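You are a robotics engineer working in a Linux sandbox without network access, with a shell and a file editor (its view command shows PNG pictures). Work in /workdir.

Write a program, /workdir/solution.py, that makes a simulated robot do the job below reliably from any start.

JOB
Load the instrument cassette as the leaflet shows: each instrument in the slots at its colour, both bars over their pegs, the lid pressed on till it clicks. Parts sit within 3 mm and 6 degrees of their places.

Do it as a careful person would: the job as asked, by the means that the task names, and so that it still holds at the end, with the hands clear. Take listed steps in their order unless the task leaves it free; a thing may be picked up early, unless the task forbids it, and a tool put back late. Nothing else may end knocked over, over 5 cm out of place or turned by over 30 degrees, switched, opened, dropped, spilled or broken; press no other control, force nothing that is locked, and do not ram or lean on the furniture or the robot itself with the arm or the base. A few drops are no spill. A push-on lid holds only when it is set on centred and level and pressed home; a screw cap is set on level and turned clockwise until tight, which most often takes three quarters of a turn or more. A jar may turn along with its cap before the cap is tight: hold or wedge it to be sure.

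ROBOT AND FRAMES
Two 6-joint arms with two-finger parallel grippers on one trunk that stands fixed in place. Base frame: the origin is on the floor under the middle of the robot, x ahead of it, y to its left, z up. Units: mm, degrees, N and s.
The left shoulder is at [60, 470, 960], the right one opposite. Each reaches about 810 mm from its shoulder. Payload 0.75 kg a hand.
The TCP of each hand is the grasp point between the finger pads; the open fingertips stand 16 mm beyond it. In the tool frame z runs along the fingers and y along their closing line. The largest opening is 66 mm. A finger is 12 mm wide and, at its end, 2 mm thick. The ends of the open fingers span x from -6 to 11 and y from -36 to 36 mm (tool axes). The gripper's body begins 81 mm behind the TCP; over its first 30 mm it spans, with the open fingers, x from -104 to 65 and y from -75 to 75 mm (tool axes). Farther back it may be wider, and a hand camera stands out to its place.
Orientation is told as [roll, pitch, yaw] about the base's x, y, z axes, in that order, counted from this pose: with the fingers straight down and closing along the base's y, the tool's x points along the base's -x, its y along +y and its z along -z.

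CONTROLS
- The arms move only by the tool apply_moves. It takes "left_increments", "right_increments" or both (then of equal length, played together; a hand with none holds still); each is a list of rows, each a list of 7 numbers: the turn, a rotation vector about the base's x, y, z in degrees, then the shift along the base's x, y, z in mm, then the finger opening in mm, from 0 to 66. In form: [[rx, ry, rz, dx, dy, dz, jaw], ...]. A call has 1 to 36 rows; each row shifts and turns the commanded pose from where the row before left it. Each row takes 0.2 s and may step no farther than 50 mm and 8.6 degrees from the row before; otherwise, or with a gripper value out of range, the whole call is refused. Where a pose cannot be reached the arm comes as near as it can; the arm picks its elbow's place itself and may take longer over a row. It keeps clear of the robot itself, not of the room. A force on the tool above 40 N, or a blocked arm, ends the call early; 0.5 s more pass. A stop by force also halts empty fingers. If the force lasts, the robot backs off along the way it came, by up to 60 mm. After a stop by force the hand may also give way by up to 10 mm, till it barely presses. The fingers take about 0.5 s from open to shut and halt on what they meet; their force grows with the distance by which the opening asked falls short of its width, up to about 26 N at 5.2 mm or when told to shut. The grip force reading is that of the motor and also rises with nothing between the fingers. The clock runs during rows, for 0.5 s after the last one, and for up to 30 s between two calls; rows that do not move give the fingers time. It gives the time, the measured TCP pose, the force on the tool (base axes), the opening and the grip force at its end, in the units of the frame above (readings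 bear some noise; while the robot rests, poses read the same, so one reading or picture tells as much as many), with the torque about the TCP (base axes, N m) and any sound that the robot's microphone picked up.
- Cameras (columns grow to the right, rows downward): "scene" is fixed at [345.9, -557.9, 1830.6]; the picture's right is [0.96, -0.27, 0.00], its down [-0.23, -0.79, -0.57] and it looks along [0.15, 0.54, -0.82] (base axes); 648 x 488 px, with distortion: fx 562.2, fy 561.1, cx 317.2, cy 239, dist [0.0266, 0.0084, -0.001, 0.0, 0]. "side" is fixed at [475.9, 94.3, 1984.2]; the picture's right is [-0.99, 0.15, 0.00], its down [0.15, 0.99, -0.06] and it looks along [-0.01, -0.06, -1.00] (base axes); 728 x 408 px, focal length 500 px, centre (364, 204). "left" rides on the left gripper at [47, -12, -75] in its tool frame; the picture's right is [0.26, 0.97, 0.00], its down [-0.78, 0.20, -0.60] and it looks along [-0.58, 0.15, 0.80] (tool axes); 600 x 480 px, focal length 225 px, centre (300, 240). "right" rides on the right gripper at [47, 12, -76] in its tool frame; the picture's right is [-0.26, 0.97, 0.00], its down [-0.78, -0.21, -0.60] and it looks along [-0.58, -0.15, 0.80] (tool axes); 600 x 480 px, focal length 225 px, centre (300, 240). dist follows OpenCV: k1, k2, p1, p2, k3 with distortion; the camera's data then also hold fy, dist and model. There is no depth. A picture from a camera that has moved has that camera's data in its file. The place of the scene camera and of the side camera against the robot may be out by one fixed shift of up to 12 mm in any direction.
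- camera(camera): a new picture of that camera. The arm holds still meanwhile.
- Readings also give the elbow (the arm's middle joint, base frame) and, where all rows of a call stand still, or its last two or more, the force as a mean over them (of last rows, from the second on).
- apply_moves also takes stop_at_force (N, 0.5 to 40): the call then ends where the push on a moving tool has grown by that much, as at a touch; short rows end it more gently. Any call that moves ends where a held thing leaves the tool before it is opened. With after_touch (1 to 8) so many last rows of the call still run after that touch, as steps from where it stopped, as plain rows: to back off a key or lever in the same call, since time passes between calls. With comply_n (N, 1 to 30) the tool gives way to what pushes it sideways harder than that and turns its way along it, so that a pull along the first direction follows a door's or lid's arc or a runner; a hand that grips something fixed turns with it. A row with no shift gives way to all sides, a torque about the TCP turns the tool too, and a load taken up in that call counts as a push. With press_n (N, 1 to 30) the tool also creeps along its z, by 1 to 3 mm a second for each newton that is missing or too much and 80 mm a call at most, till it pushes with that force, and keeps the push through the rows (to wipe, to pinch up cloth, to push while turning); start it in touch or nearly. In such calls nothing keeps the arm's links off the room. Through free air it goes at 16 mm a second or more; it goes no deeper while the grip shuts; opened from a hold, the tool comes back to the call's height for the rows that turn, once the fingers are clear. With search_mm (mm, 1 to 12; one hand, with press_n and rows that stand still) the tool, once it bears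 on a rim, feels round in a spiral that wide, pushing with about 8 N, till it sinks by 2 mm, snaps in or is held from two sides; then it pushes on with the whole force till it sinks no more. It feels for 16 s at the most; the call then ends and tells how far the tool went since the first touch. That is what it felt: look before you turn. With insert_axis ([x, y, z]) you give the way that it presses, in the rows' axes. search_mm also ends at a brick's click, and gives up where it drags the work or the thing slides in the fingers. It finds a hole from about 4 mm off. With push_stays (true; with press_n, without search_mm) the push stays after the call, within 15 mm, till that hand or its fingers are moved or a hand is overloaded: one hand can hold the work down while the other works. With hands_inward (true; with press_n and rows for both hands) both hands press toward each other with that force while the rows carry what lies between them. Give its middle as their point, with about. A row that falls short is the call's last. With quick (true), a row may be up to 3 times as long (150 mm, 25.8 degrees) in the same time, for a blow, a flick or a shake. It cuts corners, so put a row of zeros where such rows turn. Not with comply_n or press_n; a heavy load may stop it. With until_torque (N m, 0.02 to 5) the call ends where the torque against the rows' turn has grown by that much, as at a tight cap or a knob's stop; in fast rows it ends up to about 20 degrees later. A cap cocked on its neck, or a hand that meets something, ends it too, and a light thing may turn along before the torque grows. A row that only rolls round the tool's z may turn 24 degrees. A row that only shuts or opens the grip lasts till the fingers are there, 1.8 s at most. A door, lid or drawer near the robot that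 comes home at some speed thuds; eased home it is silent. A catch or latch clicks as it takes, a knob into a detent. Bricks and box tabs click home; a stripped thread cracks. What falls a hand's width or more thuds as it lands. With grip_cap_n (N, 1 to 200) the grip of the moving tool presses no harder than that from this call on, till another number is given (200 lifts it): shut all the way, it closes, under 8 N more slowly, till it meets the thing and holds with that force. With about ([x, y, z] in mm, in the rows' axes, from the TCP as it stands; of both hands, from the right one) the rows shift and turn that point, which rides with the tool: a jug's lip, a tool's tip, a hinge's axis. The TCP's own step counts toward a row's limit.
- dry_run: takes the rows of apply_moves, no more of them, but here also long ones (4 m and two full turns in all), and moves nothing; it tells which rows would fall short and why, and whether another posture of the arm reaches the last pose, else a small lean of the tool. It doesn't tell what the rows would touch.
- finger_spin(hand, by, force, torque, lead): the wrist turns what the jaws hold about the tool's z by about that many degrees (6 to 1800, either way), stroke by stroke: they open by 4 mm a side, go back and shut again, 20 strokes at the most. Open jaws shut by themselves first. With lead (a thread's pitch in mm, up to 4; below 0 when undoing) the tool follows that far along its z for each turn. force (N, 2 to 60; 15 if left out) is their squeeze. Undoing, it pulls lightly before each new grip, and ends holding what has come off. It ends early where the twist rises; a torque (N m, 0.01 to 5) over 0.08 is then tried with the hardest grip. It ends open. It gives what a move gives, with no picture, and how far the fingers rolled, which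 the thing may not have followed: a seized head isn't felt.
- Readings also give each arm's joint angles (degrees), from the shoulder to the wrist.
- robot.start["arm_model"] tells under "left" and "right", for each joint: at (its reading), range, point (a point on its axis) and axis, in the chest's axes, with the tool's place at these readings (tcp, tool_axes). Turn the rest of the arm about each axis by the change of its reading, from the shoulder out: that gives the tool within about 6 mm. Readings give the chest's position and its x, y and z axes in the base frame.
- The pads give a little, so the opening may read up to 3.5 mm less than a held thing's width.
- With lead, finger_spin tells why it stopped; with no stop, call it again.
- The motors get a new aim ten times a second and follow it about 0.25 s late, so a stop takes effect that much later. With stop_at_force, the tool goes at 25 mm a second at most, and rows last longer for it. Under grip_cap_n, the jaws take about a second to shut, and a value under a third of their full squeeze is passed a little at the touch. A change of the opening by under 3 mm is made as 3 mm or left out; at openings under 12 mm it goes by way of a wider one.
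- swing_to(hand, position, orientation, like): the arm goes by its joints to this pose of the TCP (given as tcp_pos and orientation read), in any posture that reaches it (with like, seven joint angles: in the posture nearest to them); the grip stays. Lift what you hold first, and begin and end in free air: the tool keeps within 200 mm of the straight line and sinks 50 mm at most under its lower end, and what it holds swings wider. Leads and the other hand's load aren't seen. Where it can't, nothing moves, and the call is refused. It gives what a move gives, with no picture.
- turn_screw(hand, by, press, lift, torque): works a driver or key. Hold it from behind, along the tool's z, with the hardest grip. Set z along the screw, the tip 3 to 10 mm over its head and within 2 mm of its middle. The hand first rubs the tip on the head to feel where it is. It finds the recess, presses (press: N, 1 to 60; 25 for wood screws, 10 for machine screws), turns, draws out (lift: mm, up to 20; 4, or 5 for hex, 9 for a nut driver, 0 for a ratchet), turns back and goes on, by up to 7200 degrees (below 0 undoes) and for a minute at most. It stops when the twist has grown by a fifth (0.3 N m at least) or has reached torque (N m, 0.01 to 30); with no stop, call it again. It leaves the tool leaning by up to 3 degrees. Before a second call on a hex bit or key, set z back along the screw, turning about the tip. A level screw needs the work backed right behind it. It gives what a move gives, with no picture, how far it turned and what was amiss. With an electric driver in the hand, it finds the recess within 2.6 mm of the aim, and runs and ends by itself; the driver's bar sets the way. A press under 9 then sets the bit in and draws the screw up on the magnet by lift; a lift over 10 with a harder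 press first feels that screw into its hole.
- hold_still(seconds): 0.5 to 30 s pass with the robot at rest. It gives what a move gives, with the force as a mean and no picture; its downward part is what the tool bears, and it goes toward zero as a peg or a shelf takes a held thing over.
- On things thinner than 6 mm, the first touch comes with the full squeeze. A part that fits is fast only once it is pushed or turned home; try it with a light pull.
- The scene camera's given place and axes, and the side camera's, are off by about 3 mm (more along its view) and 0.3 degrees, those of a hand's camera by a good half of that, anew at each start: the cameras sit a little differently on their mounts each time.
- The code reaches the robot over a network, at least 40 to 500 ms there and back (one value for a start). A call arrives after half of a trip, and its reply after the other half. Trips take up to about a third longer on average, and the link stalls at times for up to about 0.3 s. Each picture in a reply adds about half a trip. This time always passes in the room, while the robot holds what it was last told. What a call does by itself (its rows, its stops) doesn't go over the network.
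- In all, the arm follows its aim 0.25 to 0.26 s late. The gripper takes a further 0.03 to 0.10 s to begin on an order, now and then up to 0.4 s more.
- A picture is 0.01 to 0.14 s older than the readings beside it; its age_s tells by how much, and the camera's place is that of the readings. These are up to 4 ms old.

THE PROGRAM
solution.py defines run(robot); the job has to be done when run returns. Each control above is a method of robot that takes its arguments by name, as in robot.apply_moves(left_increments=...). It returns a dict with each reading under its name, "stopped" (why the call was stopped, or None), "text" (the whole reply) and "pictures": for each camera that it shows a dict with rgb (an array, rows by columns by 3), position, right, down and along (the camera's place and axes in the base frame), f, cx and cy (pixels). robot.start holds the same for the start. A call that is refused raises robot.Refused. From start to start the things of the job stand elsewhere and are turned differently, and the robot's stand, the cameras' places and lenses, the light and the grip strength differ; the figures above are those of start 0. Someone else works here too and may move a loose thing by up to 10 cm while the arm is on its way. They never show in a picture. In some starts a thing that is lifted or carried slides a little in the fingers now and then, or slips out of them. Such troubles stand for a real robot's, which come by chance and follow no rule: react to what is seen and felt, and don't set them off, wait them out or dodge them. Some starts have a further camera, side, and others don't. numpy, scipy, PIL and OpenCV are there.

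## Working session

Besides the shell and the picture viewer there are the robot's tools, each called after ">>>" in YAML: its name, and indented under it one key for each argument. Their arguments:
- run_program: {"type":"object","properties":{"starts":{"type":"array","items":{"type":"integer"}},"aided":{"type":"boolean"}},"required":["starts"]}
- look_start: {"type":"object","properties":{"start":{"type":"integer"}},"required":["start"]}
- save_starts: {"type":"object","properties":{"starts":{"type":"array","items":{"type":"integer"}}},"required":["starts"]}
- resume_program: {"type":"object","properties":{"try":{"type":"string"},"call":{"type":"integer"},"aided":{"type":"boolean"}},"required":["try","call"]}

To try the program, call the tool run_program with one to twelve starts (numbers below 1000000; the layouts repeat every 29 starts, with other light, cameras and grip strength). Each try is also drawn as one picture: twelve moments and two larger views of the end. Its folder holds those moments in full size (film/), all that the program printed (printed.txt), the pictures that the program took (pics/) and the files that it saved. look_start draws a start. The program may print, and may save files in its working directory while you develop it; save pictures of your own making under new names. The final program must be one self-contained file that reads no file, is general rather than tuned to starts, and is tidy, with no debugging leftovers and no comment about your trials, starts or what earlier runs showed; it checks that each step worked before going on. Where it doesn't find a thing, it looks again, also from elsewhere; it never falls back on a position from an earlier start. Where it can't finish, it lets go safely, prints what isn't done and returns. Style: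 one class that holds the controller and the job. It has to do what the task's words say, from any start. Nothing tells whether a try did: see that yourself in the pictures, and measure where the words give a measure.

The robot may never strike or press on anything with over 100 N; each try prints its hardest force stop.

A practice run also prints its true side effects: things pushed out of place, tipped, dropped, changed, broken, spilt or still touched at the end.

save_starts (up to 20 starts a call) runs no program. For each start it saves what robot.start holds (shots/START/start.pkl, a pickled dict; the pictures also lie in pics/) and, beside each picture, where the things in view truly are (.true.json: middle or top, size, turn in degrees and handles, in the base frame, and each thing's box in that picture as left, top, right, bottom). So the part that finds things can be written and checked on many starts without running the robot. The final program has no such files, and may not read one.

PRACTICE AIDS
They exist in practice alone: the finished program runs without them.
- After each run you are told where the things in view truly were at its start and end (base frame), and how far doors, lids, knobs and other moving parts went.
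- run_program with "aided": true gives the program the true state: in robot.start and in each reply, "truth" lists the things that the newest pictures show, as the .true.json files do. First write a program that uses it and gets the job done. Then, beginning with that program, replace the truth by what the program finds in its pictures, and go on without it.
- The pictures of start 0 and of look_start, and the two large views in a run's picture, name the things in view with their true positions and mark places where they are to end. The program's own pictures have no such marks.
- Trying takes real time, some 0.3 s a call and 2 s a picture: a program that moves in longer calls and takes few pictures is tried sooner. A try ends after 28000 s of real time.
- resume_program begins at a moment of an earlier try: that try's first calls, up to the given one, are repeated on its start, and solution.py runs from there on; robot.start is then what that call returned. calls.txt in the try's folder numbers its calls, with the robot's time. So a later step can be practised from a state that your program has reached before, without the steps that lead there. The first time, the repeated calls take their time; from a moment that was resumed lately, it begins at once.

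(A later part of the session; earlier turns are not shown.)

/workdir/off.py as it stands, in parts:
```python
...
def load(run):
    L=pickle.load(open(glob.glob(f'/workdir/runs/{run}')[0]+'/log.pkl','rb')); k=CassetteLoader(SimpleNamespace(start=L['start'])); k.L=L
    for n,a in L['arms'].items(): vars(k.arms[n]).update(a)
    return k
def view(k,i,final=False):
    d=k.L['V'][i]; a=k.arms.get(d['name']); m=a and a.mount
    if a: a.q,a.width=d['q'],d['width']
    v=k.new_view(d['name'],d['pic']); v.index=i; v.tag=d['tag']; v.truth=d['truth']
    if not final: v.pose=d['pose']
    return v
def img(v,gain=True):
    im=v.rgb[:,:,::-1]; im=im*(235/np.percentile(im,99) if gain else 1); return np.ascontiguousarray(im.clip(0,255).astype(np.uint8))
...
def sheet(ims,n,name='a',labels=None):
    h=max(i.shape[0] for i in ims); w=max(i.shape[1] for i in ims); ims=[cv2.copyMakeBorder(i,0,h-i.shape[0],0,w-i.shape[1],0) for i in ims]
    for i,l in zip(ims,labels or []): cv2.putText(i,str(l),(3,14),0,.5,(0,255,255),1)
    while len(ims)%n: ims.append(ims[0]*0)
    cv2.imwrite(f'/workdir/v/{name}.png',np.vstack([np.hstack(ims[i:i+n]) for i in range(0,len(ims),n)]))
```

```bash
cd /workdir && ls && cat mk.sh && cat src/a_base.py src/b_motion.py
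```

```text
c1.py
c2.py
c3.py
c4.py
c5.py
c6.py
c7.py
core.py
dev.py
grid.py
harness.py
kin.py
m3.pkl
m3.py
mk.sh
mlog.py
mock.py
mont.py
off.py
old
pics
runs
shots
solution.py
src
start0
t1.py
t2.py
t3.py
t4.py
t5.py
v
#!/bin/bash
cd /workdir; cat src/[a-f]_*.py > core.py; cat core.py src/debug.py src/x_$1.py > solution.py; python3 -c "import solution"
"""Load the instrument cassette: six instruments, two retaining bars, then the lid.

All poses are 4 x 4 matrices in the cassette's frame (origin in the middle of its floor, x away
from the robot, z up; mm and degrees). The perforation of the floor serves as a calibration
target: each hand picture that shows it refines that arm's joint offsets and camera mount.
"""
from types import SimpleNamespace

import cv2
import numpy as np
from scipy.optimize import least_squares
from scipy.spatial import cKDTree
from scipy.spatial.transform import Rotation

# The arms: moving joints, and how far each sags and sticks (degrees) at a middling reach.
JOINTS = [0, 1, 3, 4, 5, 6]
SAG = np.array([0.0, 1.1, 0.6, 0.0, 0.15, 0.0])
SLACK = np.array([0.2, 0.65, 0.42, 0.18, 0.14, 0.28])
FINGERS_DOWN = np.diag([-1.0, 1.0, -1.0, 1.0])

# One finger as two convex pieces (tool frame, y counted from its pad), and the hand's body.
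BLADE = np.array([(8.5, 0, 16.5), (-1, 0, 16.5), (8.5, 2.5, 16.5), (-1, 2.5, 16.5),
                  (-20, 7.5, -55), (-20, 25, -55), (20.5, 5, -40), (21, 23, -38)])
KNUCKLE = np.array([(x, y, z) for y in (6, 26) for x, z in
                    [(20, -39), (25, -43), (27, -50), (25, -57), (20, -72), (-20, -72), (-21, -57)]])
BODY = [((-104, -22, -135), (-60, 22, -96)), ((-20, -75, -105), (20, 75, -81)),
        ((-60, -35, -200), (45, 35, -90)), ((35, -25, -100), (65, 25, -63))]

# The cassette and its parts.
HUES = dict(green=135, red=0, blue=220, orange=22, purple=275, yellow=47, teal=183)
INSTRUMENTS = ["green", "red", "blue", "orange", "purple", "yellow"]
HOLE_PITCH = 9.5
SQUARE = np.array([(i - 8.5, j - 8.5, 0) for i in range(18) for j in range(18)]) * HOLE_PITCH
FLOOR_HOLES = SQUARE + (-0.75, 1.25, 0)
SLOT_PITCH = 25.0
RIM = (93.0, 95.0, 32.5)


def unit(v):
    v = np.asarray(v, float)
    return v / np.linalg.norm(v, axis=-1, keepdims=True)


def length(v):
    return float(np.linalg.norm(v))


def turn(x=0.0, y=0.0, z=0.0):
    """Pose that turns by a rotation vector."""
    T = np.eye(4)
    T[:3, :3] = cv2.Rodrigues(np.radians([float(x), float(y), float(z)]))[0]
    return T


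def shift(x=0.0, y=0.0, z=0.0):
    T = np.eye(4)
    T[:3, 3] = x, y, z
    return T


def frame(axes, origin):
    """Pose from three nearly orthogonal axes and an origin."""
    u, _, v = np.linalg.svd(np.array(axes, float).T)
    T = shift(*origin)
    T[:3, :3] = u @ v
    return T


def inverse(T):
    return np.linalg.inv(T)


def carry(T, points):
    return np.asarray(points, float) @ T[:3, :3].T + T[:3, 3]


def nudged(T, step):
    """The pose shifted by step[:3] and turned about its own origin by step[3:], in outer axes."""
    out = turn(*step[3:]) @ T
    out[:3, 3] = T[:3, 3] + step[:3]
    return out


def gap(goal, start):
    """The step that nudges start onto goal."""
    R = goal[:3, :3] @ start[:3, :3].T
    v = np.array([R[2, 1] - R[1, 2], R[0, 2] - R[2, 0], R[1, 0] - R[0, 1]]) / 2
    sine, cosine = length(v), (np.trace(R) - 1) / 2
    if cosine < -0.99:
        v = Rotation.from_matrix(R).as_rotvec()
    elif sine > 1e-9:
        v *= np.arctan2(sine, cosine) / sine
    return np.concatenate([goal[:3, 3] - start[:3, 3], np.degrees(v)])


def heading(v):
    return float(np.degrees(np.arctan2(v[1], v[0])))


def wrapped(angle, period=360.0):
    return (angle + period / 2) % period - period / 2


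def project(view, points):
    p = carry(inverse(view.pose), points)
    return p[..., :2] / np.maximum(p[..., 2:], 1.0) * view.focal + view.centre


def on_level(view, pixels, z):
    """Where the rays through the pixels meet the level z."""
    d = (np.asarray(pixels, float) - view.centre) / view.focal
    d = np.concatenate([d, np.ones(d.shape[:-1] + (1,))], -1) @ view.pose[:3, :3].T
    return view.pose[:3, 3] + d * (z - view.pose[2, 3]) / np.minimum(d[..., 2:], -1e-3)


def sample(image, pixels):
    """Values of an image at a 2-D array of pixel positions; zero outside."""
    pixels = np.asarray(pixels, np.float32)
    return cv2.remap(image, pixels[..., 0], pixels[..., 1], cv2.INTER_LINEAR)


class CassetteLoader:
    """Controller for both arms and the job of loading the cassette."""

    def __init__(self, robot):
        self.robot = robot
        self.reply = robot.start
        self.left, self.right = self.new_arm("left"), self.new_arm("right")
        self.arms = {"left": self.left, "right": self.right}
        self.parts = []

    # ---------------------------------------------------------------- kinematics

    def new_arm(self, name):
        start = self.robot.start
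        model, picture = start["arm_model"][name], start["pictures"][name]
        chest = frame(start["chest axes"], start["chest position"])
        camera = frame([picture[k] for k in ("right", "down", "along")], picture["position"])
        arm = SimpleNamespace(
            name=name, zero=np.array(model["at"])[JOINTS], limits=np.array(model["range"])[JOINTS],
            points=carry(chest, model["point"])[JOINTS],
            axes=unit(np.array(model["axis"])[JOINTS]) @ chest[:3, :3].T,
            home=chest @ frame(model["tool_axes"], model["tcp"]),
            given_mount=inverse(self.read_pose(name)) @ camera,
            base=np.eye(4), offsets=np.zeros(6), sightings=[], jaw=66.0,
            aim=None, side=np.zeros(6), bias=np.zeros(6))
        arm.mount = arm.given_mount
        self.read_joints(arm)
        return arm

    def read_pose(self, name):
        T = shift(*self.reply[name + "_tcp_pos"])
        T[:3, :3] = Rotation.from_euler("xyz", self.reply[name + "_orientation"], degrees=True).as_matrix()
        return T @ FINGERS_DOWN

    def read_joints(self, arm):
        """Joint angles from the coarse joint readings and the finer pose reading together."""
        q = np.array(self.reply[arm.name + "_joint angles"])[JOINTS]
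        T, jacobian = self.chain(arm, q)
        weights = np.array([1, 1, 1, 3, 3, 3.0])
        system = np.vstack([jacobian * weights[:, None], 3 * np.eye(6)])
        misfit = np.concatenate([gap(self.read_pose(arm.name), T) * weights, np.zeros(6)])
        arm.q = q + np.linalg.lstsq(system, misfit, rcond=None)[0]
        arm.width = self.reply[arm.name + "_grip_width"]

    def accept(self, reply):
        self.reply = reply
        for arm in self.arms.values():
            self.read_joints(arm)

    @staticmethod
    def chain(arm, q):
        """Tool pose in the robot's frame at these joint angles, and its Jacobian."""
        T, axes, points = np.eye(4), np.empty((6, 3)), np.empty((6, 3))
        for i in range(6):
            axes[i], points[i] = T[:3, :3] @ arm.axes[i], T[:3, :3] @ arm.points[i] + T[:3, 3]
            link = turn(*arm.axes[i] * (q[i] - arm.zero[i]))
            link[:3, 3] = arm.points[i] - link[:3, :3] @ arm.points[i]
            T = T @ link
        T = T @ arm.home
        return T, np.vstack([np.radians(np.cross(axes, T[:3, 3] - points)).T, axes.T])

    def tool(self, arm):
        """Where the tool truly is."""
        return arm.base @ self.chain(arm, arm.q + arm.offsets)[0]

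    def solve(self, arm, goal, seed=None, spare=0.0):
        """Joint readings at which the tool truly is at the goal, or None if out of reach."""
        goal = inverse(arm.base) @ goal
        wrist = carry(goal, carry(inverse(arm.home), arm.points[4])) - arm.points[1]
        if length(wrist) > 594 - spare:
            return None
        if seed is None:
            swung = wrapped(heading(wrist) - heading(arm.points[4] - arm.points[1]))
            q = np.array([arm.zero[0] + swung * arm.axes[0, 2], 20, 70, 0, 70, 0])
            T, jacobian = self.chain(arm, q)
            q[5] = gap(goal, T)[3:] @ jacobian[3:, 5]
        else:
            q = seed + arm.offsets
        for _ in range(40):
            T, jacobian = self.chain(arm, q)
            error = gap(goal, T)
            if np.abs(error).max() < 0.005:
                q = q - arm.offsets
                if seed is None:
                    q[5] = wrapped(q[5])
                margin = 2 + spare
                inside = np.all(q > arm.limits[:, 0] + margin) and np.all(q < arm.limits[:, 1] - margin)
                return q if inside and q[4] > 8 + spare else None
            step = np.linalg.solve(jacobian.T @ jacobian + 1e-4 * np.eye(6), jacobian.T @ error)
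            q = q + step * min(1.0, 20 / np.abs(step).max())
        return None

    # ---------------------------------------------------------------- motion

    def lag(self, arm, q):
        """How far the joints rest from their aim, having last moved to arm.side."""
        load = np.ones(6)
        load[1] = length((self.chain(arm, q)[0][:3, 3] - arm.points[1])[:2]) / 550
        return (SAG - arm.side * SLACK) * load + arm.bias

    def send(self, arm, aims, rest=2, **options):
        """Play joint aims as rows of the robot's own increments. False if the call was stopped."""
        rows, T = [], self.chain(arm, arm.aim)[0]
        for aim in aims:
            previous, T = T, self.chain(arm, aim)[0]
            step = gap(T, previous)
            count = int(max(length(step[:3]) / 48, length(step[3:]) / 8.4)) + 1
            rows += [[*(step[3:] / count).tolist(), *(step[:3] / count).tolist(), arm.jaw]] * count
            arm.aim = aim
        rows += [[0.0] * 6 + [arm.jaw]] * rest
        for i in range(0, len(rows), 36):
            self.accept(self.robot.apply_moves(**{arm.name + "_increments": rows[i:i + 36]}, **options))
            if self.reply["stopped"]:
                arm.side, arm.bias = np.zeros(6), np.zeros(6)
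                arm.aim = arm.q - self.lag(arm, arm.q)
                return False
        return True

    def follow(self, arm, path, free=True, **options):
        """Move along joint readings, taking up the slack wherever a joint reverses."""
        aims, previous, extreme = [], arm.q, arm.q
        for q in path:
            travel = q - extreme
            reverses = (travel * arm.side <= 0) & (np.abs(travel) > 0.06)
            arm.side = np.where(reverses, np.sign(travel), arm.side)
            extreme = np.where(travel * arm.side > 0, q, extreme)
            if not aims:
                aims.append(previous - self.lag(arm, previous))
            aims.append(q - self.lag(arm, q))
        if not self.send(arm, aims, **options):
            return False
        if free:
            arm.bias += arm.q - arm.aim - self.lag(arm, arm.q)
        return True

    def move(self, arm, *goals, stride=24.0, **options):
        """Move the tool along straight lines through the goals, easing in and out."""
        path, start, q = [], self.tool(arm), arm.q
        for goal in goals:
            step, first, last = gap(goal, start), q, self.solve(arm, goal, q)
            if last is None:
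                raise RuntimeError("a pose is out of the %s arm's reach" % arm.name)
            count = int(1.5 * max(length(step[:3]) / stride, length(step[3:]) / 5)) + 2
            for part in (1 - np.cos(np.pi * np.arange(1, count + 1) / count)) / 2:
                q = self.solve(arm, nudged(start, step * part), q)
                q = first + (last - first) * part if q is None else q
                path.append(q)
            start = goal
        return self.follow(arm, path, **options)

    def settle(self, arm, goal, across=0.8, height=1.0, twist=0.5, tries=6):
        """Correct the pose until it is within the tolerances; small errors by the finer joints."""
        for attempt in range(tries + 1):
            error = gap(inverse(arm.base) @ goal, inverse(arm.base) @ self.tool(arm))
            if length(error[:2]) < across and abs(error[2]) < height and abs(error[5]) < twist:
                return True
            if attempt == tries:
                return False
            jacobian = self.chain(arm, arm.q + arm.offsets)[1]
            if length(error[:2]) > 3 or length(error[3:5]) > 2:
                joints, wanted = [0, 1, 2, 3, 4, 5], [0, 1, 2, 3, 4, 5]
            elif abs(error[2]) > 0.7 * height:
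                joints, wanted = [1, 3, 4, 5], [0, 1, 2, 5]
            else:
                joints, wanted = [3, 4, 5], [0, 1, 5]
            step = np.zeros(6)
            step[joints] = np.linalg.lstsq(jacobian[np.ix_(wanted, joints)], error[wanted], rcond=None)[0]
            if not self.follow(arm, [arm.q + step]):
                return False

    def swing(self, arm, q):
        """Go by the joints to these readings; this also tells the robot's aim anew."""
        arm.side, arm.bias = np.sign(q - arm.q) * (np.abs(q - arm.q) > 2), np.zeros(6)
        arm.aim = q - self.lag(arm, q)
        T = self.chain(arm, arm.aim)[0] @ FINGERS_DOWN
        self.accept(self.robot.swing_to(
            hand=arm.name, position=T[:3, 3].tolist(), like=np.insert(arm.aim, 2, 0.0).tolist(),
            orientation=Rotation.from_matrix(T[:3, :3]).as_euler("xyz", degrees=True).tolist()))

    def set_jaw(self, arm, opening, rest=4, **options):
        arm.jaw = float(opening)
        return self.send(arm, [], rest=rest, **options)
```

```bash
cd /workdir && cat src/c_vision.py src/d_plan.py
```

```text
    # ---------------------------------------------------------------- pictures

    def new_view(self, name, picture):
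        """An undistorted, white-balanced picture with its camera's pose and the part of it left free."""
        focal = np.array([picture["f"], picture.get("fy", picture["f"])], float)
        centre = np.array([picture["cx"], picture["cy"]]) - 0.5
        rgb = np.asarray(picture["rgb"], np.float32)
        if np.any(picture.get("dist")):
            matrix = np.array([[focal[0], 0, centre[0]], [0, focal[1], centre[1]], [0, 0, 1]])
            rgb = cv2.undistort(rgb, matrix, np.array(picture["dist"], float))
        high, low = rgb.max(2), rgb.min(2)
        pale = (low > 0.75 * high) & (high > np.percentile(high, 60)) & (high < 250)
        if pale.sum() > 500:
            white = np.median(rgb[pale], axis=0)
            rgb = rgb * (white.mean() / white)
        view = SimpleNamespace(name=name, rgb=rgb, focal=focal, centre=centre,
                               free=np.ones(rgb.shape[:2], np.float32))
        if name in self.arms:
            arm = self.arms[name]
            view.pose = arm.mount
            for piece in (BLADE, KNUCKLE):
                for side in (1, -1):
                    corners = project(view, (piece + (0, arm.width / 2, 0)) * (1, side, 1))
                    cv2.fillConvexPoly(view.free, cv2.convexHull(np.round(corners).astype(np.int32)), 0)
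            view.free = cv2.erode(view.free, np.ones((5, 5), np.uint8))
            view.pose = self.tool(arm) @ arm.mount
        else:
            view.pose = self.left.base @ frame([picture[k] for k in ("right", "down", "along")],
                                               picture["position"])
        return view

    def snap(self, name):
        return self.new_view(name, self.robot.camera(camera=name)["pictures"][name])

    @staticmethod
    def tint(view, colour):
        """How strongly each pixel shows the colour, and whether it is of that colour at all."""
        r, g, b = cv2.split(cv2.GaussianBlur(view.rgb, (0, 0), 0.6))
        angle = np.radians(HUES[colour])
        u, v = r - (g + b) / 2, (g - b) * 0.866
        along, beside = u * np.cos(angle) + v * np.sin(angle), v * np.cos(angle) - u * np.sin(angle)
        spread = 0.21 if colour in ("red", "orange", "yellow") else 0.4
        strength = (along * np.clip(2.5 - 1.5 * np.abs(beside) / (spread * np.abs(along) + 2), 0, 1)).clip(0)
        return strength.astype(np.float32), strength > 0.33 * np.maximum(np.maximum(r, g), b) + 4

    @staticmethod
    def find_holes(view, plane, extent):
        """Centres (x, y in the plane) of the dark holes seen on a plane, within the extent."""
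        steps = np.arange(-extent, extent, 0.5)
        pixels = project(view, carry(plane, np.stack(np.meshgrid(steps, steps, [0.0]), -1)[:, :, 0]))
        grey = np.log(sample(view.rgb.mean(2), pixels) + 10)
        core = cv2.GaussianBlur(grey, (0, 0), 2.2)
        response = cv2.GaussianBlur(grey, (0, 0), 3.6) - core
        peaks = (response == cv2.dilate(response, np.ones((9, 9), np.uint8))) & (response > 0.012)
        free = cv2.erode(sample(view.free, pixels), np.ones((15, 15), np.uint8), borderValue=0)
        rows, columns = np.nonzero(peaks & (free > 0.99))
        if not len(rows):
            return np.zeros((0, 2))
        circle = 9 * np.exp(2j * np.pi * np.arange(16) / 16)
        ring = sample(core, np.stack([columns[:, None] + circle.real, rows[:, None] + circle.imag], -1))
        ring -= core[rows, columns, None]
        whole = ring.min(1) > 0.6 * ring.mean(1)
        fine = []
        for dr, dc in ((0, 1), (1, 0)):
            before, at, after = (response[rows + k * dr, columns + k * dc] for k in (-1, 0, 1))
            fine.append((after - before) / (2 * (2 * at - before - after) + 1e-9))
        return (np.column_stack([columns + fine[0], rows + fine[1]]) / 2 - extent)[whole]

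    @staticmethod
    def number_holes(points):
        """Which points form a square lattice of about unit pitch, and the map onto its cells."""
        distances, neighbours = cKDTree(points).query(points, 5)
        links = (points[neighbours[:, 1:]] - points[:, None]) @ (1, 1j)
        regular = np.abs(distances[:, 1:] - 1) < 0.2
        seeds = sorted(np.nonzero(regular.sum(1) >= 3)[0], key=lambda i: length(points[i]) - 2 * regular[i].sum())
        best = np.zeros(len(points), bool), None
        for seed in seeds[:48:8]:
            angle = np.degrees(np.angle(np.sum(links[seed][regular[seed]] ** 4)) / 4)
            mapping = (turn(z=-angle) @ shift(*-points[seed]))[np.ix_([0, 1, 3], [0, 1, 3])]
            for radius in (1.6, 2.5, 4, 6, 9, 13, 26, 26):
                cells = cv2.perspectiveTransform(points[None], mapping)[0]
                used = np.linalg.norm(cells - np.round(cells), axis=1) < (0.25 if radius < 10 else 0.12)
                used &= np.linalg.norm(cells, axis=1) < radius
                spread = np.ptp(np.round(cells[used]), axis=0).min() if used.any() else 0
                if used.sum() >= 16 and spread >= 3:
                    found = cv2.findHomography(points[used], np.round(cells[used]))[0]
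                    mapping = mapping if found is None else found
                elif used.sum() >= 4 and spread >= 1:
                    known = np.column_stack([points[used], np.ones(used.sum())])
                    mapping[:2] = np.linalg.lstsq(known, np.round(cells[used]), rcond=None)[0].T
            if used.sum() > best[0].sum():
                best = used, mapping
        return best

    def fit_holes(self, view, guess, doubt, pattern, walled=False):
        """Pose of a perforated plate near the guess (doubt: by how many mm that may be off).

        Returns the pose and the holes seen (in its own frame), or None if there is no clear match.
        """
        points = self.find_holes(view, guess, 86 + 3 * doubt)
        if len(points) < 25:
            return None
        used, mapping = self.number_holes(points / HOLE_PITCH)
        if used.sum() < 25:
            return None
        cells = np.round(cv2.perspectiveTransform(points[None, used] / HOLE_PITCH, mapping)[0])
        pixels = project(view, carry(guess, np.pad(points[used], ((0, 0), (0, 1)))))

        def adjusted(pose, holes, seen, **options):
            fit = least_squares(lambda step: (project(view, carry(nudged(pose, step), holes)) - seen).ravel(),
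                                np.zeros(6), **options)
            return nudged(pose, fit.x), np.linalg.norm(fit.fun.reshape(-1, 2), axis=1)

        # The lattice repeats: try the pattern at each step near the guess against what is and isn't seen.
        holes = np.pad((cells - mapping[:2, 2] / mapping[2, 2]) * HOLE_PITCH, ((0, 0), (0, 1)))
        lattice = adjusted(guess @ turn(z=-heading(mapping[:, 0])), holes, pixels, method="lm")[0]
        trials, tree = [], cKDTree(holes)
        for step in np.mgrid[-4:5, -4:5, 0:1].reshape(3, -1).T * HOLE_PITCH:
            offset = step + wrapped(holes[0] - pattern[0], HOLE_PITCH)
            pose = lattice @ shift(*offset)
            distances, match = tree.query(pattern + offset)
            visible = sample(view.free, project(view, carry(pose, pattern))[None])[0] > 0.5
            if walled:
                eye = (inverse(pose) @ view.pose)[:3, 3]
                visible &= np.all(np.abs(pattern + (eye - pattern) * RIM[2] / eye[2])[:, :2] < np.array(RIM[:2]) - 6.5, 1)
            seen = distances < 1
            away = length((project(view, pose[:3, 3]) - project(view, guess[:3, 3])) / view.focal)
            away *= length((view.pose - guess)[:3, 3])
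            score = 1.5 * np.sum(seen & visible) - 0.5 * np.sum(visible) - 2 * (away / doubt) ** 2
            trials.append((score, pose, seen, match))
        trials.sort(key=lambda trial: -trial[0])
        score, pose, seen, match = trials[0]
        if score < trials[1][0] + 4 or seen.sum() < 25:
            return None
        pose, errors = adjusted(pose, pattern[seen], pixels[match[seen]], loss="cauchy", f_scale=0.2)
        good = errors < 0.7
        return (pose, pattern[seen][good]) if good.sum() >= max(25, 0.7 * seen.sum()) else None

    # ---------------------------------------------------------------- calibration

    def calibrate(self, arm):
        """Fit joint offsets, camera mount and the arm's place to its sightings of the floor."""
        sightings = arm.sightings[:7] + arm.sightings[7:][-14:]
        start = arm.base

        def model(x):
            return (turn(z=x[3]) @ shift(*x[:3]) @ start, np.concatenate([[0], x[4:9]]),
                    nudged(arm.given_mount, x[9:]))

        def misfit(x):
            base, offsets, mount = model(x)
            errors = [gap(base @ self.chain(arm, s.q + offsets)[0] @ mount @ s.seen, s.place)
                      * s.weights * (3 if s is sightings[-1] else 1) for s in sightings]
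            return np.concatenate(errors + [x / ([30] * 3 + [3] + [1, 1, 2.5, 2.5, 2.5] + [1.7] * 3 + [0.17] * 3)])

        first = np.concatenate([np.zeros(4), arm.offsets[1:], gap(arm.mount, arm.given_mount)])
        arm.base, arm.offsets, arm.mount = model(least_squares(misfit, first, method="lm", xtol=1e-4, ftol=1e-4).x)

    def sight_floor(self, arm, view, doubt):
        """Calibrate on the cassette's floor if the view shows it. Returns how far off it was seen."""
        found = self.fit_holes(view, np.eye(4), doubt, FLOOR_HOLES, walled=True)
        if found is None:
            return None
        pose, holes = found
        middle = shift(*holes.mean(0))
        narrowest = np.sqrt(np.linalg.eigvalsh(np.cov(holes[:, :2].T))[0])
        tilt = 0.04 + 0.004 * length((view.pose - pose @ middle)[:3, 3]) * 10 / narrowest / np.sqrt(len(holes)) * 2
        sighting = SimpleNamespace(q=arm.q, seen=inverse(view.pose) @ pose @ middle,
                                   place=middle,
                                   weights=1 / np.array([0.25, 0.25, 0.3, tilt, tilt, 0.06]))
        error = gap(pose @ middle, sighting.place)
        if length(error[:3]) < 2 * doubt:
            arm.sightings.append(sighting)
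            self.calibrate(arm)
            view.pose = self.tool(arm) @ arm.mount
        return error

    def find_tags(self, view):
        """The cassette's pose from its row of colour tags, or None."""
        level = view.pose[2, 3] - 500
        blobs = []
        for colour in INSTRUMENTS:
            mask = (self.tint(view, colour)[1] & (view.free > 0)).astype(np.uint8)
            count, labels, boxes, _ = cv2.connectedComponentsWithStats(mask)
            for i in np.nonzero(boxes[1:, 4] > 25)[0] + 1:
                points = on_level(view, np.argwhere(labels == i)[:, ::-1], level)[:, :2]
                sides = np.sqrt(12 * np.linalg.eigvalsh(np.cov(points.T)).clip(0))
                if sides[1] < 2.2 * sides[0]:
                    blobs.append((points.mean(0), np.sqrt(sides.prod()), colour))
        rows = []
        for first, size, colour in blobs:
            for last, _, other in blobs:
                step = (last - first) / 5
                if other == colour or not 0.6 < size / max(length(step), 1e-6) < 1.15:
                    continue
                row = [min(blobs, key=lambda b: length(b[0] - first - k * step)) for k in range(6)]
                worst = max(length(b[0] - first - k * step) for k, b in enumerate(row))
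                scale = SLOT_PITCH / length(step)
                middle = np.append((first + last) / 2, level)
                middle = view.pose[:3, 3] + (middle - view.pose[:3, 3]) * scale
                in_reach = length(carry(inverse(self.left.base), middle) - self.left.points[1]) < 850
                if len({b[2] for b in row}) == 6 and worst * scale < 5 and in_reach and step[1] > 0:
                    rows.append((worst * scale, shift(*middle) @ turn(z=heading(step) - 90), [b[2] for b in row]))
        return min(rows, key=lambda row: row[0])[1:] if rows else None

    # ---------------------------------------------------------------- looking around

    @staticmethod
    def posture(head, lean, roll=0.0):
        """Fingers leaning toward the heading with the camera on top, rolled about that heading."""
        return turn(z=head) @ turn(x=roll) @ turn(y=-lean) @ turn(z=180) @ FINGERS_DOWN

    def vantage(self, arm, point, distance, head, lean=28.0, row=215.0):
        """A reachable pose that shows the point in that row of the picture, as steeply as may be."""
        picture = self.robot.start["pictures"][arm.name]
        sight = unit([0.0, (row - picture["cy"]) / picture["f"], 1.0]) * distance
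        outward = unit((point - carry(arm.base, arm.points[1]))[:2])
        for extra in range(0, 60, 4):
            goal = turn(outward[1] * extra, -outward[0] * extra) @ self.posture(head, lean)
            goal[:3, 3] = point - carry(goal @ arm.mount, sight)
            if self.solve(arm, goal, spare=8) is not None:
                return goal
        return None

    def travel(self, arm, goal):
        """Go through free air to the goal."""
        q = self.solve(arm, goal)
        if arm.aim is None or abs(q[5] - arm.q[5]) > 100:
            self.swing(arm, q)
        else:
            self.move(arm, goal, stride=40)

    def park(self, arm):
        """Take the arm out of the way, ahead of its shoulder."""
        shoulder = arm.points[1]
        goal = arm.base @ shift(shoulder[0] + 290, 0.9 * shoulder[1], shoulder[2] + 170)
        self.swing(arm, self.solve(arm, goal @ self.posture(-np.sign(shoulder[1]) * 90, 15)))

    def find_cassette(self):
        """Scan the table for the row of tags and make the cassette's frame the common one."""
        arm = self.left
        for x, y in [(470, 70), (400, 70), (560, 70), (470, 250), (470, -110)]:
            goal = self.vantage(arm, carry(arm.base, (x, y, arm.points[1][2] - 50)), 330, 0, row=130)
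            if goal is None:
                continue
            self.travel(arm, goal)
            found = self.find_tags(self.snap(arm.name))
            if found is not None:
                for each in self.arms.values():
                    each.base = inverse(found[0]) @ each.base
                self.slots = {colour: (k - 2.5) * SLOT_PITCH for k, colour in enumerate(found[1])}
                return True
        return False

    def study_floor(self, arm, head):
        """Look at the cassette's floor from several sides to calibrate the arm."""
        for turned, lean, distance in [(0, 28, 270), (45, 28, 200), (20, 45, 170), (-20, 20, 170), (0, 25, 140)]:
            goal = self.vantage(arm, np.zeros(3), distance, head + turned, lean)
            if goal is not None:
                self.travel(arm, goal)
                self.sight_floor(arm, self.snap(arm.name), 15 if len(arm.sightings) < 2 else 4)
        return len(arm.sightings) >= 3
```

```bash
cd /workdir && cat src/debug.py src/x_data.py off.py t5.py mock.py t3.py; ls runs shots | head -80
```

```text
import pickle, traceback, time
np.set_printoptions(linewidth=200, precision=2, suppress=True)
class Dbg(CassetteLoader):
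    def __init__(s, robot):
        s.V = []; s.calls = 0; s.tag = ''
        super().__init__(robot)
    def accept(s, reply):
        super().accept(reply); s.calls += 1
        if reply['stopped']: print('   STOP', s.calls, reply['stopped'], '|', [l for l in reply['text'].split('\n') if not l.startswith(('left', 'right', 'chest', 'time'))])
    def snap(s, name):
        r = s.robot.camera(camera=name); s.calls += 1; v = s.new_view(name, r['pictures'][name]); s.truth = r.get('truth')
        a = s.arms.get(name)
        s.V.append(dict(name=name, tag=s.tag, pic=r['pictures'][name], truth=s.truth, call=s.calls, view=v, q=a and a.q, width=a and a.width, mount=a and a.mount, tools={k: s.tool(b) for k, b in s.arms.items()}))
        v.index = len(s.V) - 1
        return v
    def sight_floor(s, arm, view, doubt):
        n = len(arm.sightings); e = super().sight_floor(arm, view, doubt)
        print('   floor', view.index, arm.name[0], e, '' if len(arm.sightings) > n else 'UNUSED', 'mount', gap(arm.mount, arm.given_mount)[:3], 'off', arm.offsets[1:])
        return e
    def dump(s):
        for d in s.V:
            v = d.pop('view'); d['pose'] = v.pose
        pickle.dump(dict(V=s.V, start={k: v for k, v in s.robot.start.items()}, arms={k: vars(a) for k, a in s.arms.items()}), open('log.pkl', 'wb'))
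def run(robot):
    k = Dbg(robot)
    try: body(k)
    finally: k.dump()
def body(k):
    a=k.left; k.park(k.right); print(k.find_cassette(),k.slots); k.tag='cal'; print(k.study_floor(a,0))
    def see(tag,G,arm=a):
        if G is None: return print(tag,'unreachable')
        k.tag=tag; k.travel(arm,G); print(tag,'err',gap(G,k.tool(arm))); k.sight_floor(arm,k.snap(arm.name),3)
    see('over',k.vantage(a,np.array([40,200,10.]),290,0))
    k.set_jaw(a,30)
    def best(p,head,rolls):
        for lean,roll in sorted([(l,r) for l in(30,34,38,42) for r in rolls],key=lambda c:c[0]+abs(c[1])):
            G=shift(*p)@k.posture(head,lean,roll)
            if k.solve(a,G,spare=6) is not None: return G
    see('inst',best((0,240,80),0,(0,-10))); see('inst',best((0,189,45),0,(0,-10,-20)))
    see('cas',best((0,12,70),0,(0,-10,-20,-30)))
    k.set_jaw(a,66); see('over',k.vantage(a,np.array([0,0,0.]),250,0)); see('over',k.vantage(a,np.array([0,0,0.]),250,-90))
    k.set_jaw(a,40)
    for y in(193,-7):
        see('bar',best((120,y,90),-90,range(0,50,5))); see('bar',best((145,y,50),-90,range(0,50,5)))
    G=best((34,0,62),-90,range(0,50,5)); see('cas',G)
    rg=np.random.default_rng(0)
    for i in range(3):
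        g=shift(*rg.uniform(-4,4,3))@G; k.move(a,shift(0,0,15)@g,shift(0,0,2)@g); e0=gap(g,k.tool(a)); c=k.calls; ok=k.settle(a,g,across=.5,twist=.3); e1=gap(g,k.tool(a))
        k.follow(a,[a.q+[0,.2*j,0,0,0,0] for j in(1,2,3)]); print('settle',e0[[0,1,2,5]],ok,k.calls-c-1,e1,'down',gap(g,k.tool(a))[[0,1,2,5]])
    k.set_jaw(a,66); k.move(a,shift(-40,40,60)@G); k.park(a)
    b=k.right
    for p,d,h in[((20,-200,10),280,90),((20,-130,10),220,90),((20,-130,10),200,50),((20,-200,10),170,120),((20,-221,10),150,90)]:
        G=k.vantage(b,np.array(p,float),d,h)
        if G is not None: k.tag='lid'; k.travel(b,G); k.sight_floor(b,k.snap('right'),15 if len(b.sightings)<2 else 4)
from core import *
import pickle,glob,sys
np.set_printoptions(linewidth=200,precision=2,suppress=True)
def load(run):
    L=pickle.load(open(glob.glob(f'/workdir/runs/{run}')[0]+'/log.pkl','rb')); k=CassetteLoader(SimpleNamespace(start=L['start'])); k.L=L
    for n,a in L['arms'].items(): vars(k.arms[n]).update(a)
    return k
def view(k,i,final=False):
    d=k.L['V'][i]; a=k.arms.get(d['name']); m=a and a.mount
    if a: a.q,a.width=d['q'],d['width']
    v=k.new_view(d['name'],d['pic']); v.index=i; v.tag=d['tag']; v.truth=d['truth']
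    if not final: v.pose=d['pose']
    return v
def img(v,gain=True):
    im=v.rgb[:,:,::-1]; im=im*(235/np.percentile(im,99) if gain else 1); return np.ascontiguousarray(im.clip(0,255).astype(np.uint8))
def pts(im,uv,col=(0,0,255),r=1,k=1,o=(0,0)):
    for p in np.reshape(uv,(-1,2)):
        if np.abs(p).max()<5000: cv2.circle(im,tuple(np.round(((p-o+.5)*k-.5)*16).astype(int)),int(r*16),col,-1,cv2.LINE_AA,4)
def sheet(ims,n,name='a',labels=None):
    h=max(i.shape[0] for i in ims); w=max(i.shape[1] for i in ims); ims=[cv2.copyMakeBorder(i,0,h-i.shape[0],0,w-i.shape[1],0) for i in ims]
    for i,l in zip(ims,labels or []): cv2.putText(i,str(l),(3,14),0,.5,(0,255,255),1)
    while len(ims)%n: ims.append(ims[0]*0)
    cv2.imwrite(f'/workdir/v/{name}.png',np.vstack([np.hstack(ims[i:i+n]) for i in range(0,len(ims),n)]))
from off import *
import time
for r in sys.argv[1:]:
    k=load(r); print(r); T0={t['name']:t for t in k.L['V'][0]['truth']}['instrument cassette']
    for n in k.arms:
        a=k.arms[n]; a.sightings=[]; a.offsets=np.zeros(6); a.mount=a.given_mount; a.base=inverse(shift(*T0['centre'][:2],913.5)@turn(z=T0['yaw']+90))
    for i,d in enumerate(k.L['V']):
        T={t['name']:t for t in d['truth']}.get('instrument cassette',T0)
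        if T['centre']!=T0['centre'] and abs(T['centre'][1]-T0['centre'][1])>1 and d['name']=='left': continue
        a=k.arms[d['name']]
        if d['name']=='right' and not a.sightings: a.base=inverse(shift(*T['centre'][:2],913.5)@turn(z=T['yaw']+90))
        v=view(k,i,True); dbt=15 if len(a.sightings)<3 else 3; t=time.time(); f=k.fit_holes(v,np.eye(4),dbt,FLOOR_HOLES,True); t=time.time()-t; e=k.sight_floor(a,v,dbt)
        print(i,d['name'][0],f and len(f[1]),e,gap(a.mount,a.given_mount)[:3],a.offsets[1:],round(t,2))
import pickle,numpy as np,copy
from kin import *
class Mock:
    class Refused(Exception): pass
    def __init__(s,n):
        s.start=pickle.load(open(f'/workdir/shots/{n}/start.pkl','rb')); s.r={k:v for k,v in s.start.items() if k not in('pictures','arm_model')}
        s.a={h:Arm(s.start,h) for h in('left','right')}; s.q={h:np.array(s.start[h+'_joint angles'])[J] for h in s.a}; s.c=copy.deepcopy(s.q)
        s.lo=np.array([-.3,.45,.1,-.45,-.15,-.25]); s.hi=np.array([.3,2.2,1.1,0,.15,.25]); s.P={h:list(s.a[h].fk(s.c[h])[:2]) for h in s.a}
    def out(s):
        for h in s.a:
            p,R,_=s.a[h].fk(s.q[h]); s.r[h+'_tcp_pos']=list(p); s.r[h+'_orientation']=list(rpy(R)); s.r[h+'_joint angles']=list(np.insert(s.q[h],2,0))
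        return dict(s.r)
    def go(s,h,q0):
        s.c[h],e=s.a[h].ik(*s.P[h],q0); assert e<.1,e
        s.q[h]=np.clip(s.q[h],s.c[h]+s.lo,s.c[h]+s.hi)
    def swing_to(s,hand,position,orientation,like):
        s.P[hand]=[np.array(position),ori(orientation)]; s.go(hand,np.array(like)[J]); return s.out()
    def apply_moves(s,**k):
        for h in s.a:
            rows=k.get(h+'_increments',[]); assert len(rows)<=36
            for r in rows:
                assert np.linalg.norm(r[:3])<=8.6 and np.linalg.norm(r[3:6])<=50,r
                s.P[h]=[s.P[h][0]+r[3:6],rot(r[:3])@s.P[h][1]]; s.go(h,s.c[h]); s.r[h+'_grip_width']=r[6]
        return s.out()
    def camera(s,camera): return dict(pictures={camera:s.start['pictures'][camera]})
import sys,os,json; os.chdir('/workdir/v'); sys.path.insert(0,'/workdir')
from solution import *
import solution,mock
for n in map(int,sys.argv[1:]):
    T={t['name']:t for c in('scene','side') for t in json.load(open(f'../shots/{n}/pics/000_{c}.true.json'))['things']}.get('instrument cassette',dict(centre=[548,113],yaw=-89))
    Dbg.find_tags=lambda s,v:(shift(*T['centre'][:2],913.5)@turn(z=T['yaw']+90),INSTRUMENTS); Dbg.sight_floor=lambda *a:None; Dbg.dump=lambda s:None
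    run(mock.Mock(n))
runs:
002_start1
004_start2
005_start2
006_start0
006_start11
006_start2
007_start2
007_start5
007_start7
008_start2
008_start5
009_start2
010_start2
011_start17
011_start2
011_start24

shots:
0
1
10
11
12
13
14
15
16
17
18
19
2
20
21
22
23
24
25
26
27
28
29
3
30
31
32
33
34
35
36
37
38
39
4
5
6
7
8
9
```

View /workdir/start0/pics/000_scene.png

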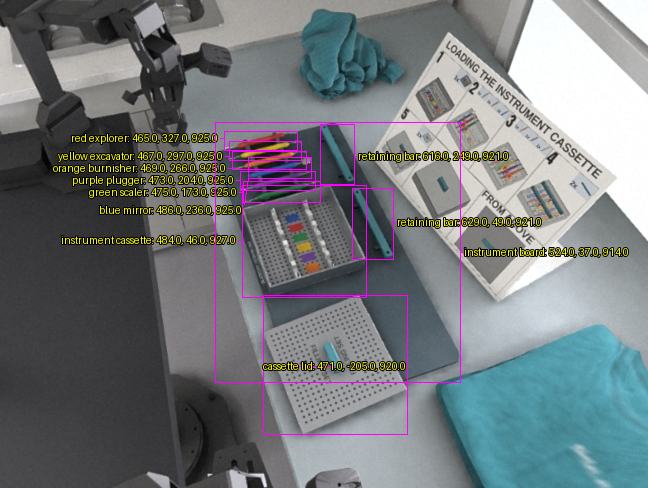

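```bash
cd /workdir && cat > u1.py <<'E'
from off import *
k=load('011_start2')
idx=[0,6,7,8,9,10,12,13,14,15,16,20]
sheet([img(view(k,i)) for i in idx],3,labels=idx)
E
python3 u1.py; cat shots/0/pics/000_scene.true.json | head -c 3000
```

```text
{"time_s": 0.0, "things": [{"name": "blue mirror", "centre": [486.0, 236.0, 925.0], "size": [20.0, 138.0, 11.0], "yaw": -86.0, "tilt": 9, "foot_top_z": [918.0, 932.0], "box": [248, 157, 311, 178]}, {"name": "red explorer", "centre": [465.0, 327.0, 925.0], "size": [13.0, 164.0, 11.0], "yaw": -86.0, "tilt": 10, "foot_top_z": [918.0, 931.0], "box": [224, 131, 297, 150]}, {"name": "green scaler", "centre": [475.0, 173.0, 925.0], "size": [12.0, 164.0, 11.0], "yaw": -86.0, "tilt": 9, "foot_top_z": [919.0, 931.0], "box": [243, 181, 320, 202]}, {"name": "yellow excavator", "centre": [467.0, 297.0, 925.0], "size": [11.0, 160.0, 11.0], "yaw": -86.0, "tilt": 10, "foot_top_z": [919.0, 931.0], "box": [229, 141, 301, 160]}, {"name": "purple plugger", "centre": [473.0, 204.0, 925.0], "size": [12.0, 162.0, 11.0], "yaw": -86.0, "tilt": 9, "foot_top_z": [918.0, 931.0], "box": [240, 171, 315, 190]}, {"name": "orange burnisher", "centre": [469.0, 266.0, 925.0], "size": [11.0, 158.0, 11.0], "yaw": -86.0, "tilt": 9, "foot_top_z": [919.0, 931.0], "box": [232, 151, 306, 169]}, {"name": "retaining bar", "centre": [616.0, 249.0, 921.0], "size": [176.0, 14.0, 10.0], "yaw": -86.0, "tilt": 0, "foot_top_z": [916.0, 926.0], "box": [320, 124, 354, 184]}, {"name": "retaining bar", "centre": [629.0, 49.0, 921.0], "size": [176.0, 14.0, 10.0], "yaw": -86.0, "tilt": 0, "foot_top_z": [916.0, 926.0], "box": [352, 188, 393, 259]}, {"name": "cassette lid", "centre": [471.0, -205.0, 920.0], "size": [190.0, 186.0, 28.0], "yaw": -83.0, "tilt": 3, "foot_top_z": [899.0, 940.0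], "box": [263, 295, 407, 434]}, {"name": "instrument cassette", "centre": [484.0, 46.0, 927.0], "size": [190.0, 186.0, 38.0], "yaw": -86.0, "tilt": 0, "foot_top_z": [908.0, 946.0], "box": [242, 185, 366, 297]}, {"name": "instrument board", "centre": [524.0, 37.0, 914.0], "size": [620.0, 290.0, 29.0], "yaw": -86.0, "tilt": 0, "foot_top_z": [900.0, 928.0], "box": [215, 122, 460, 382]}]}
```

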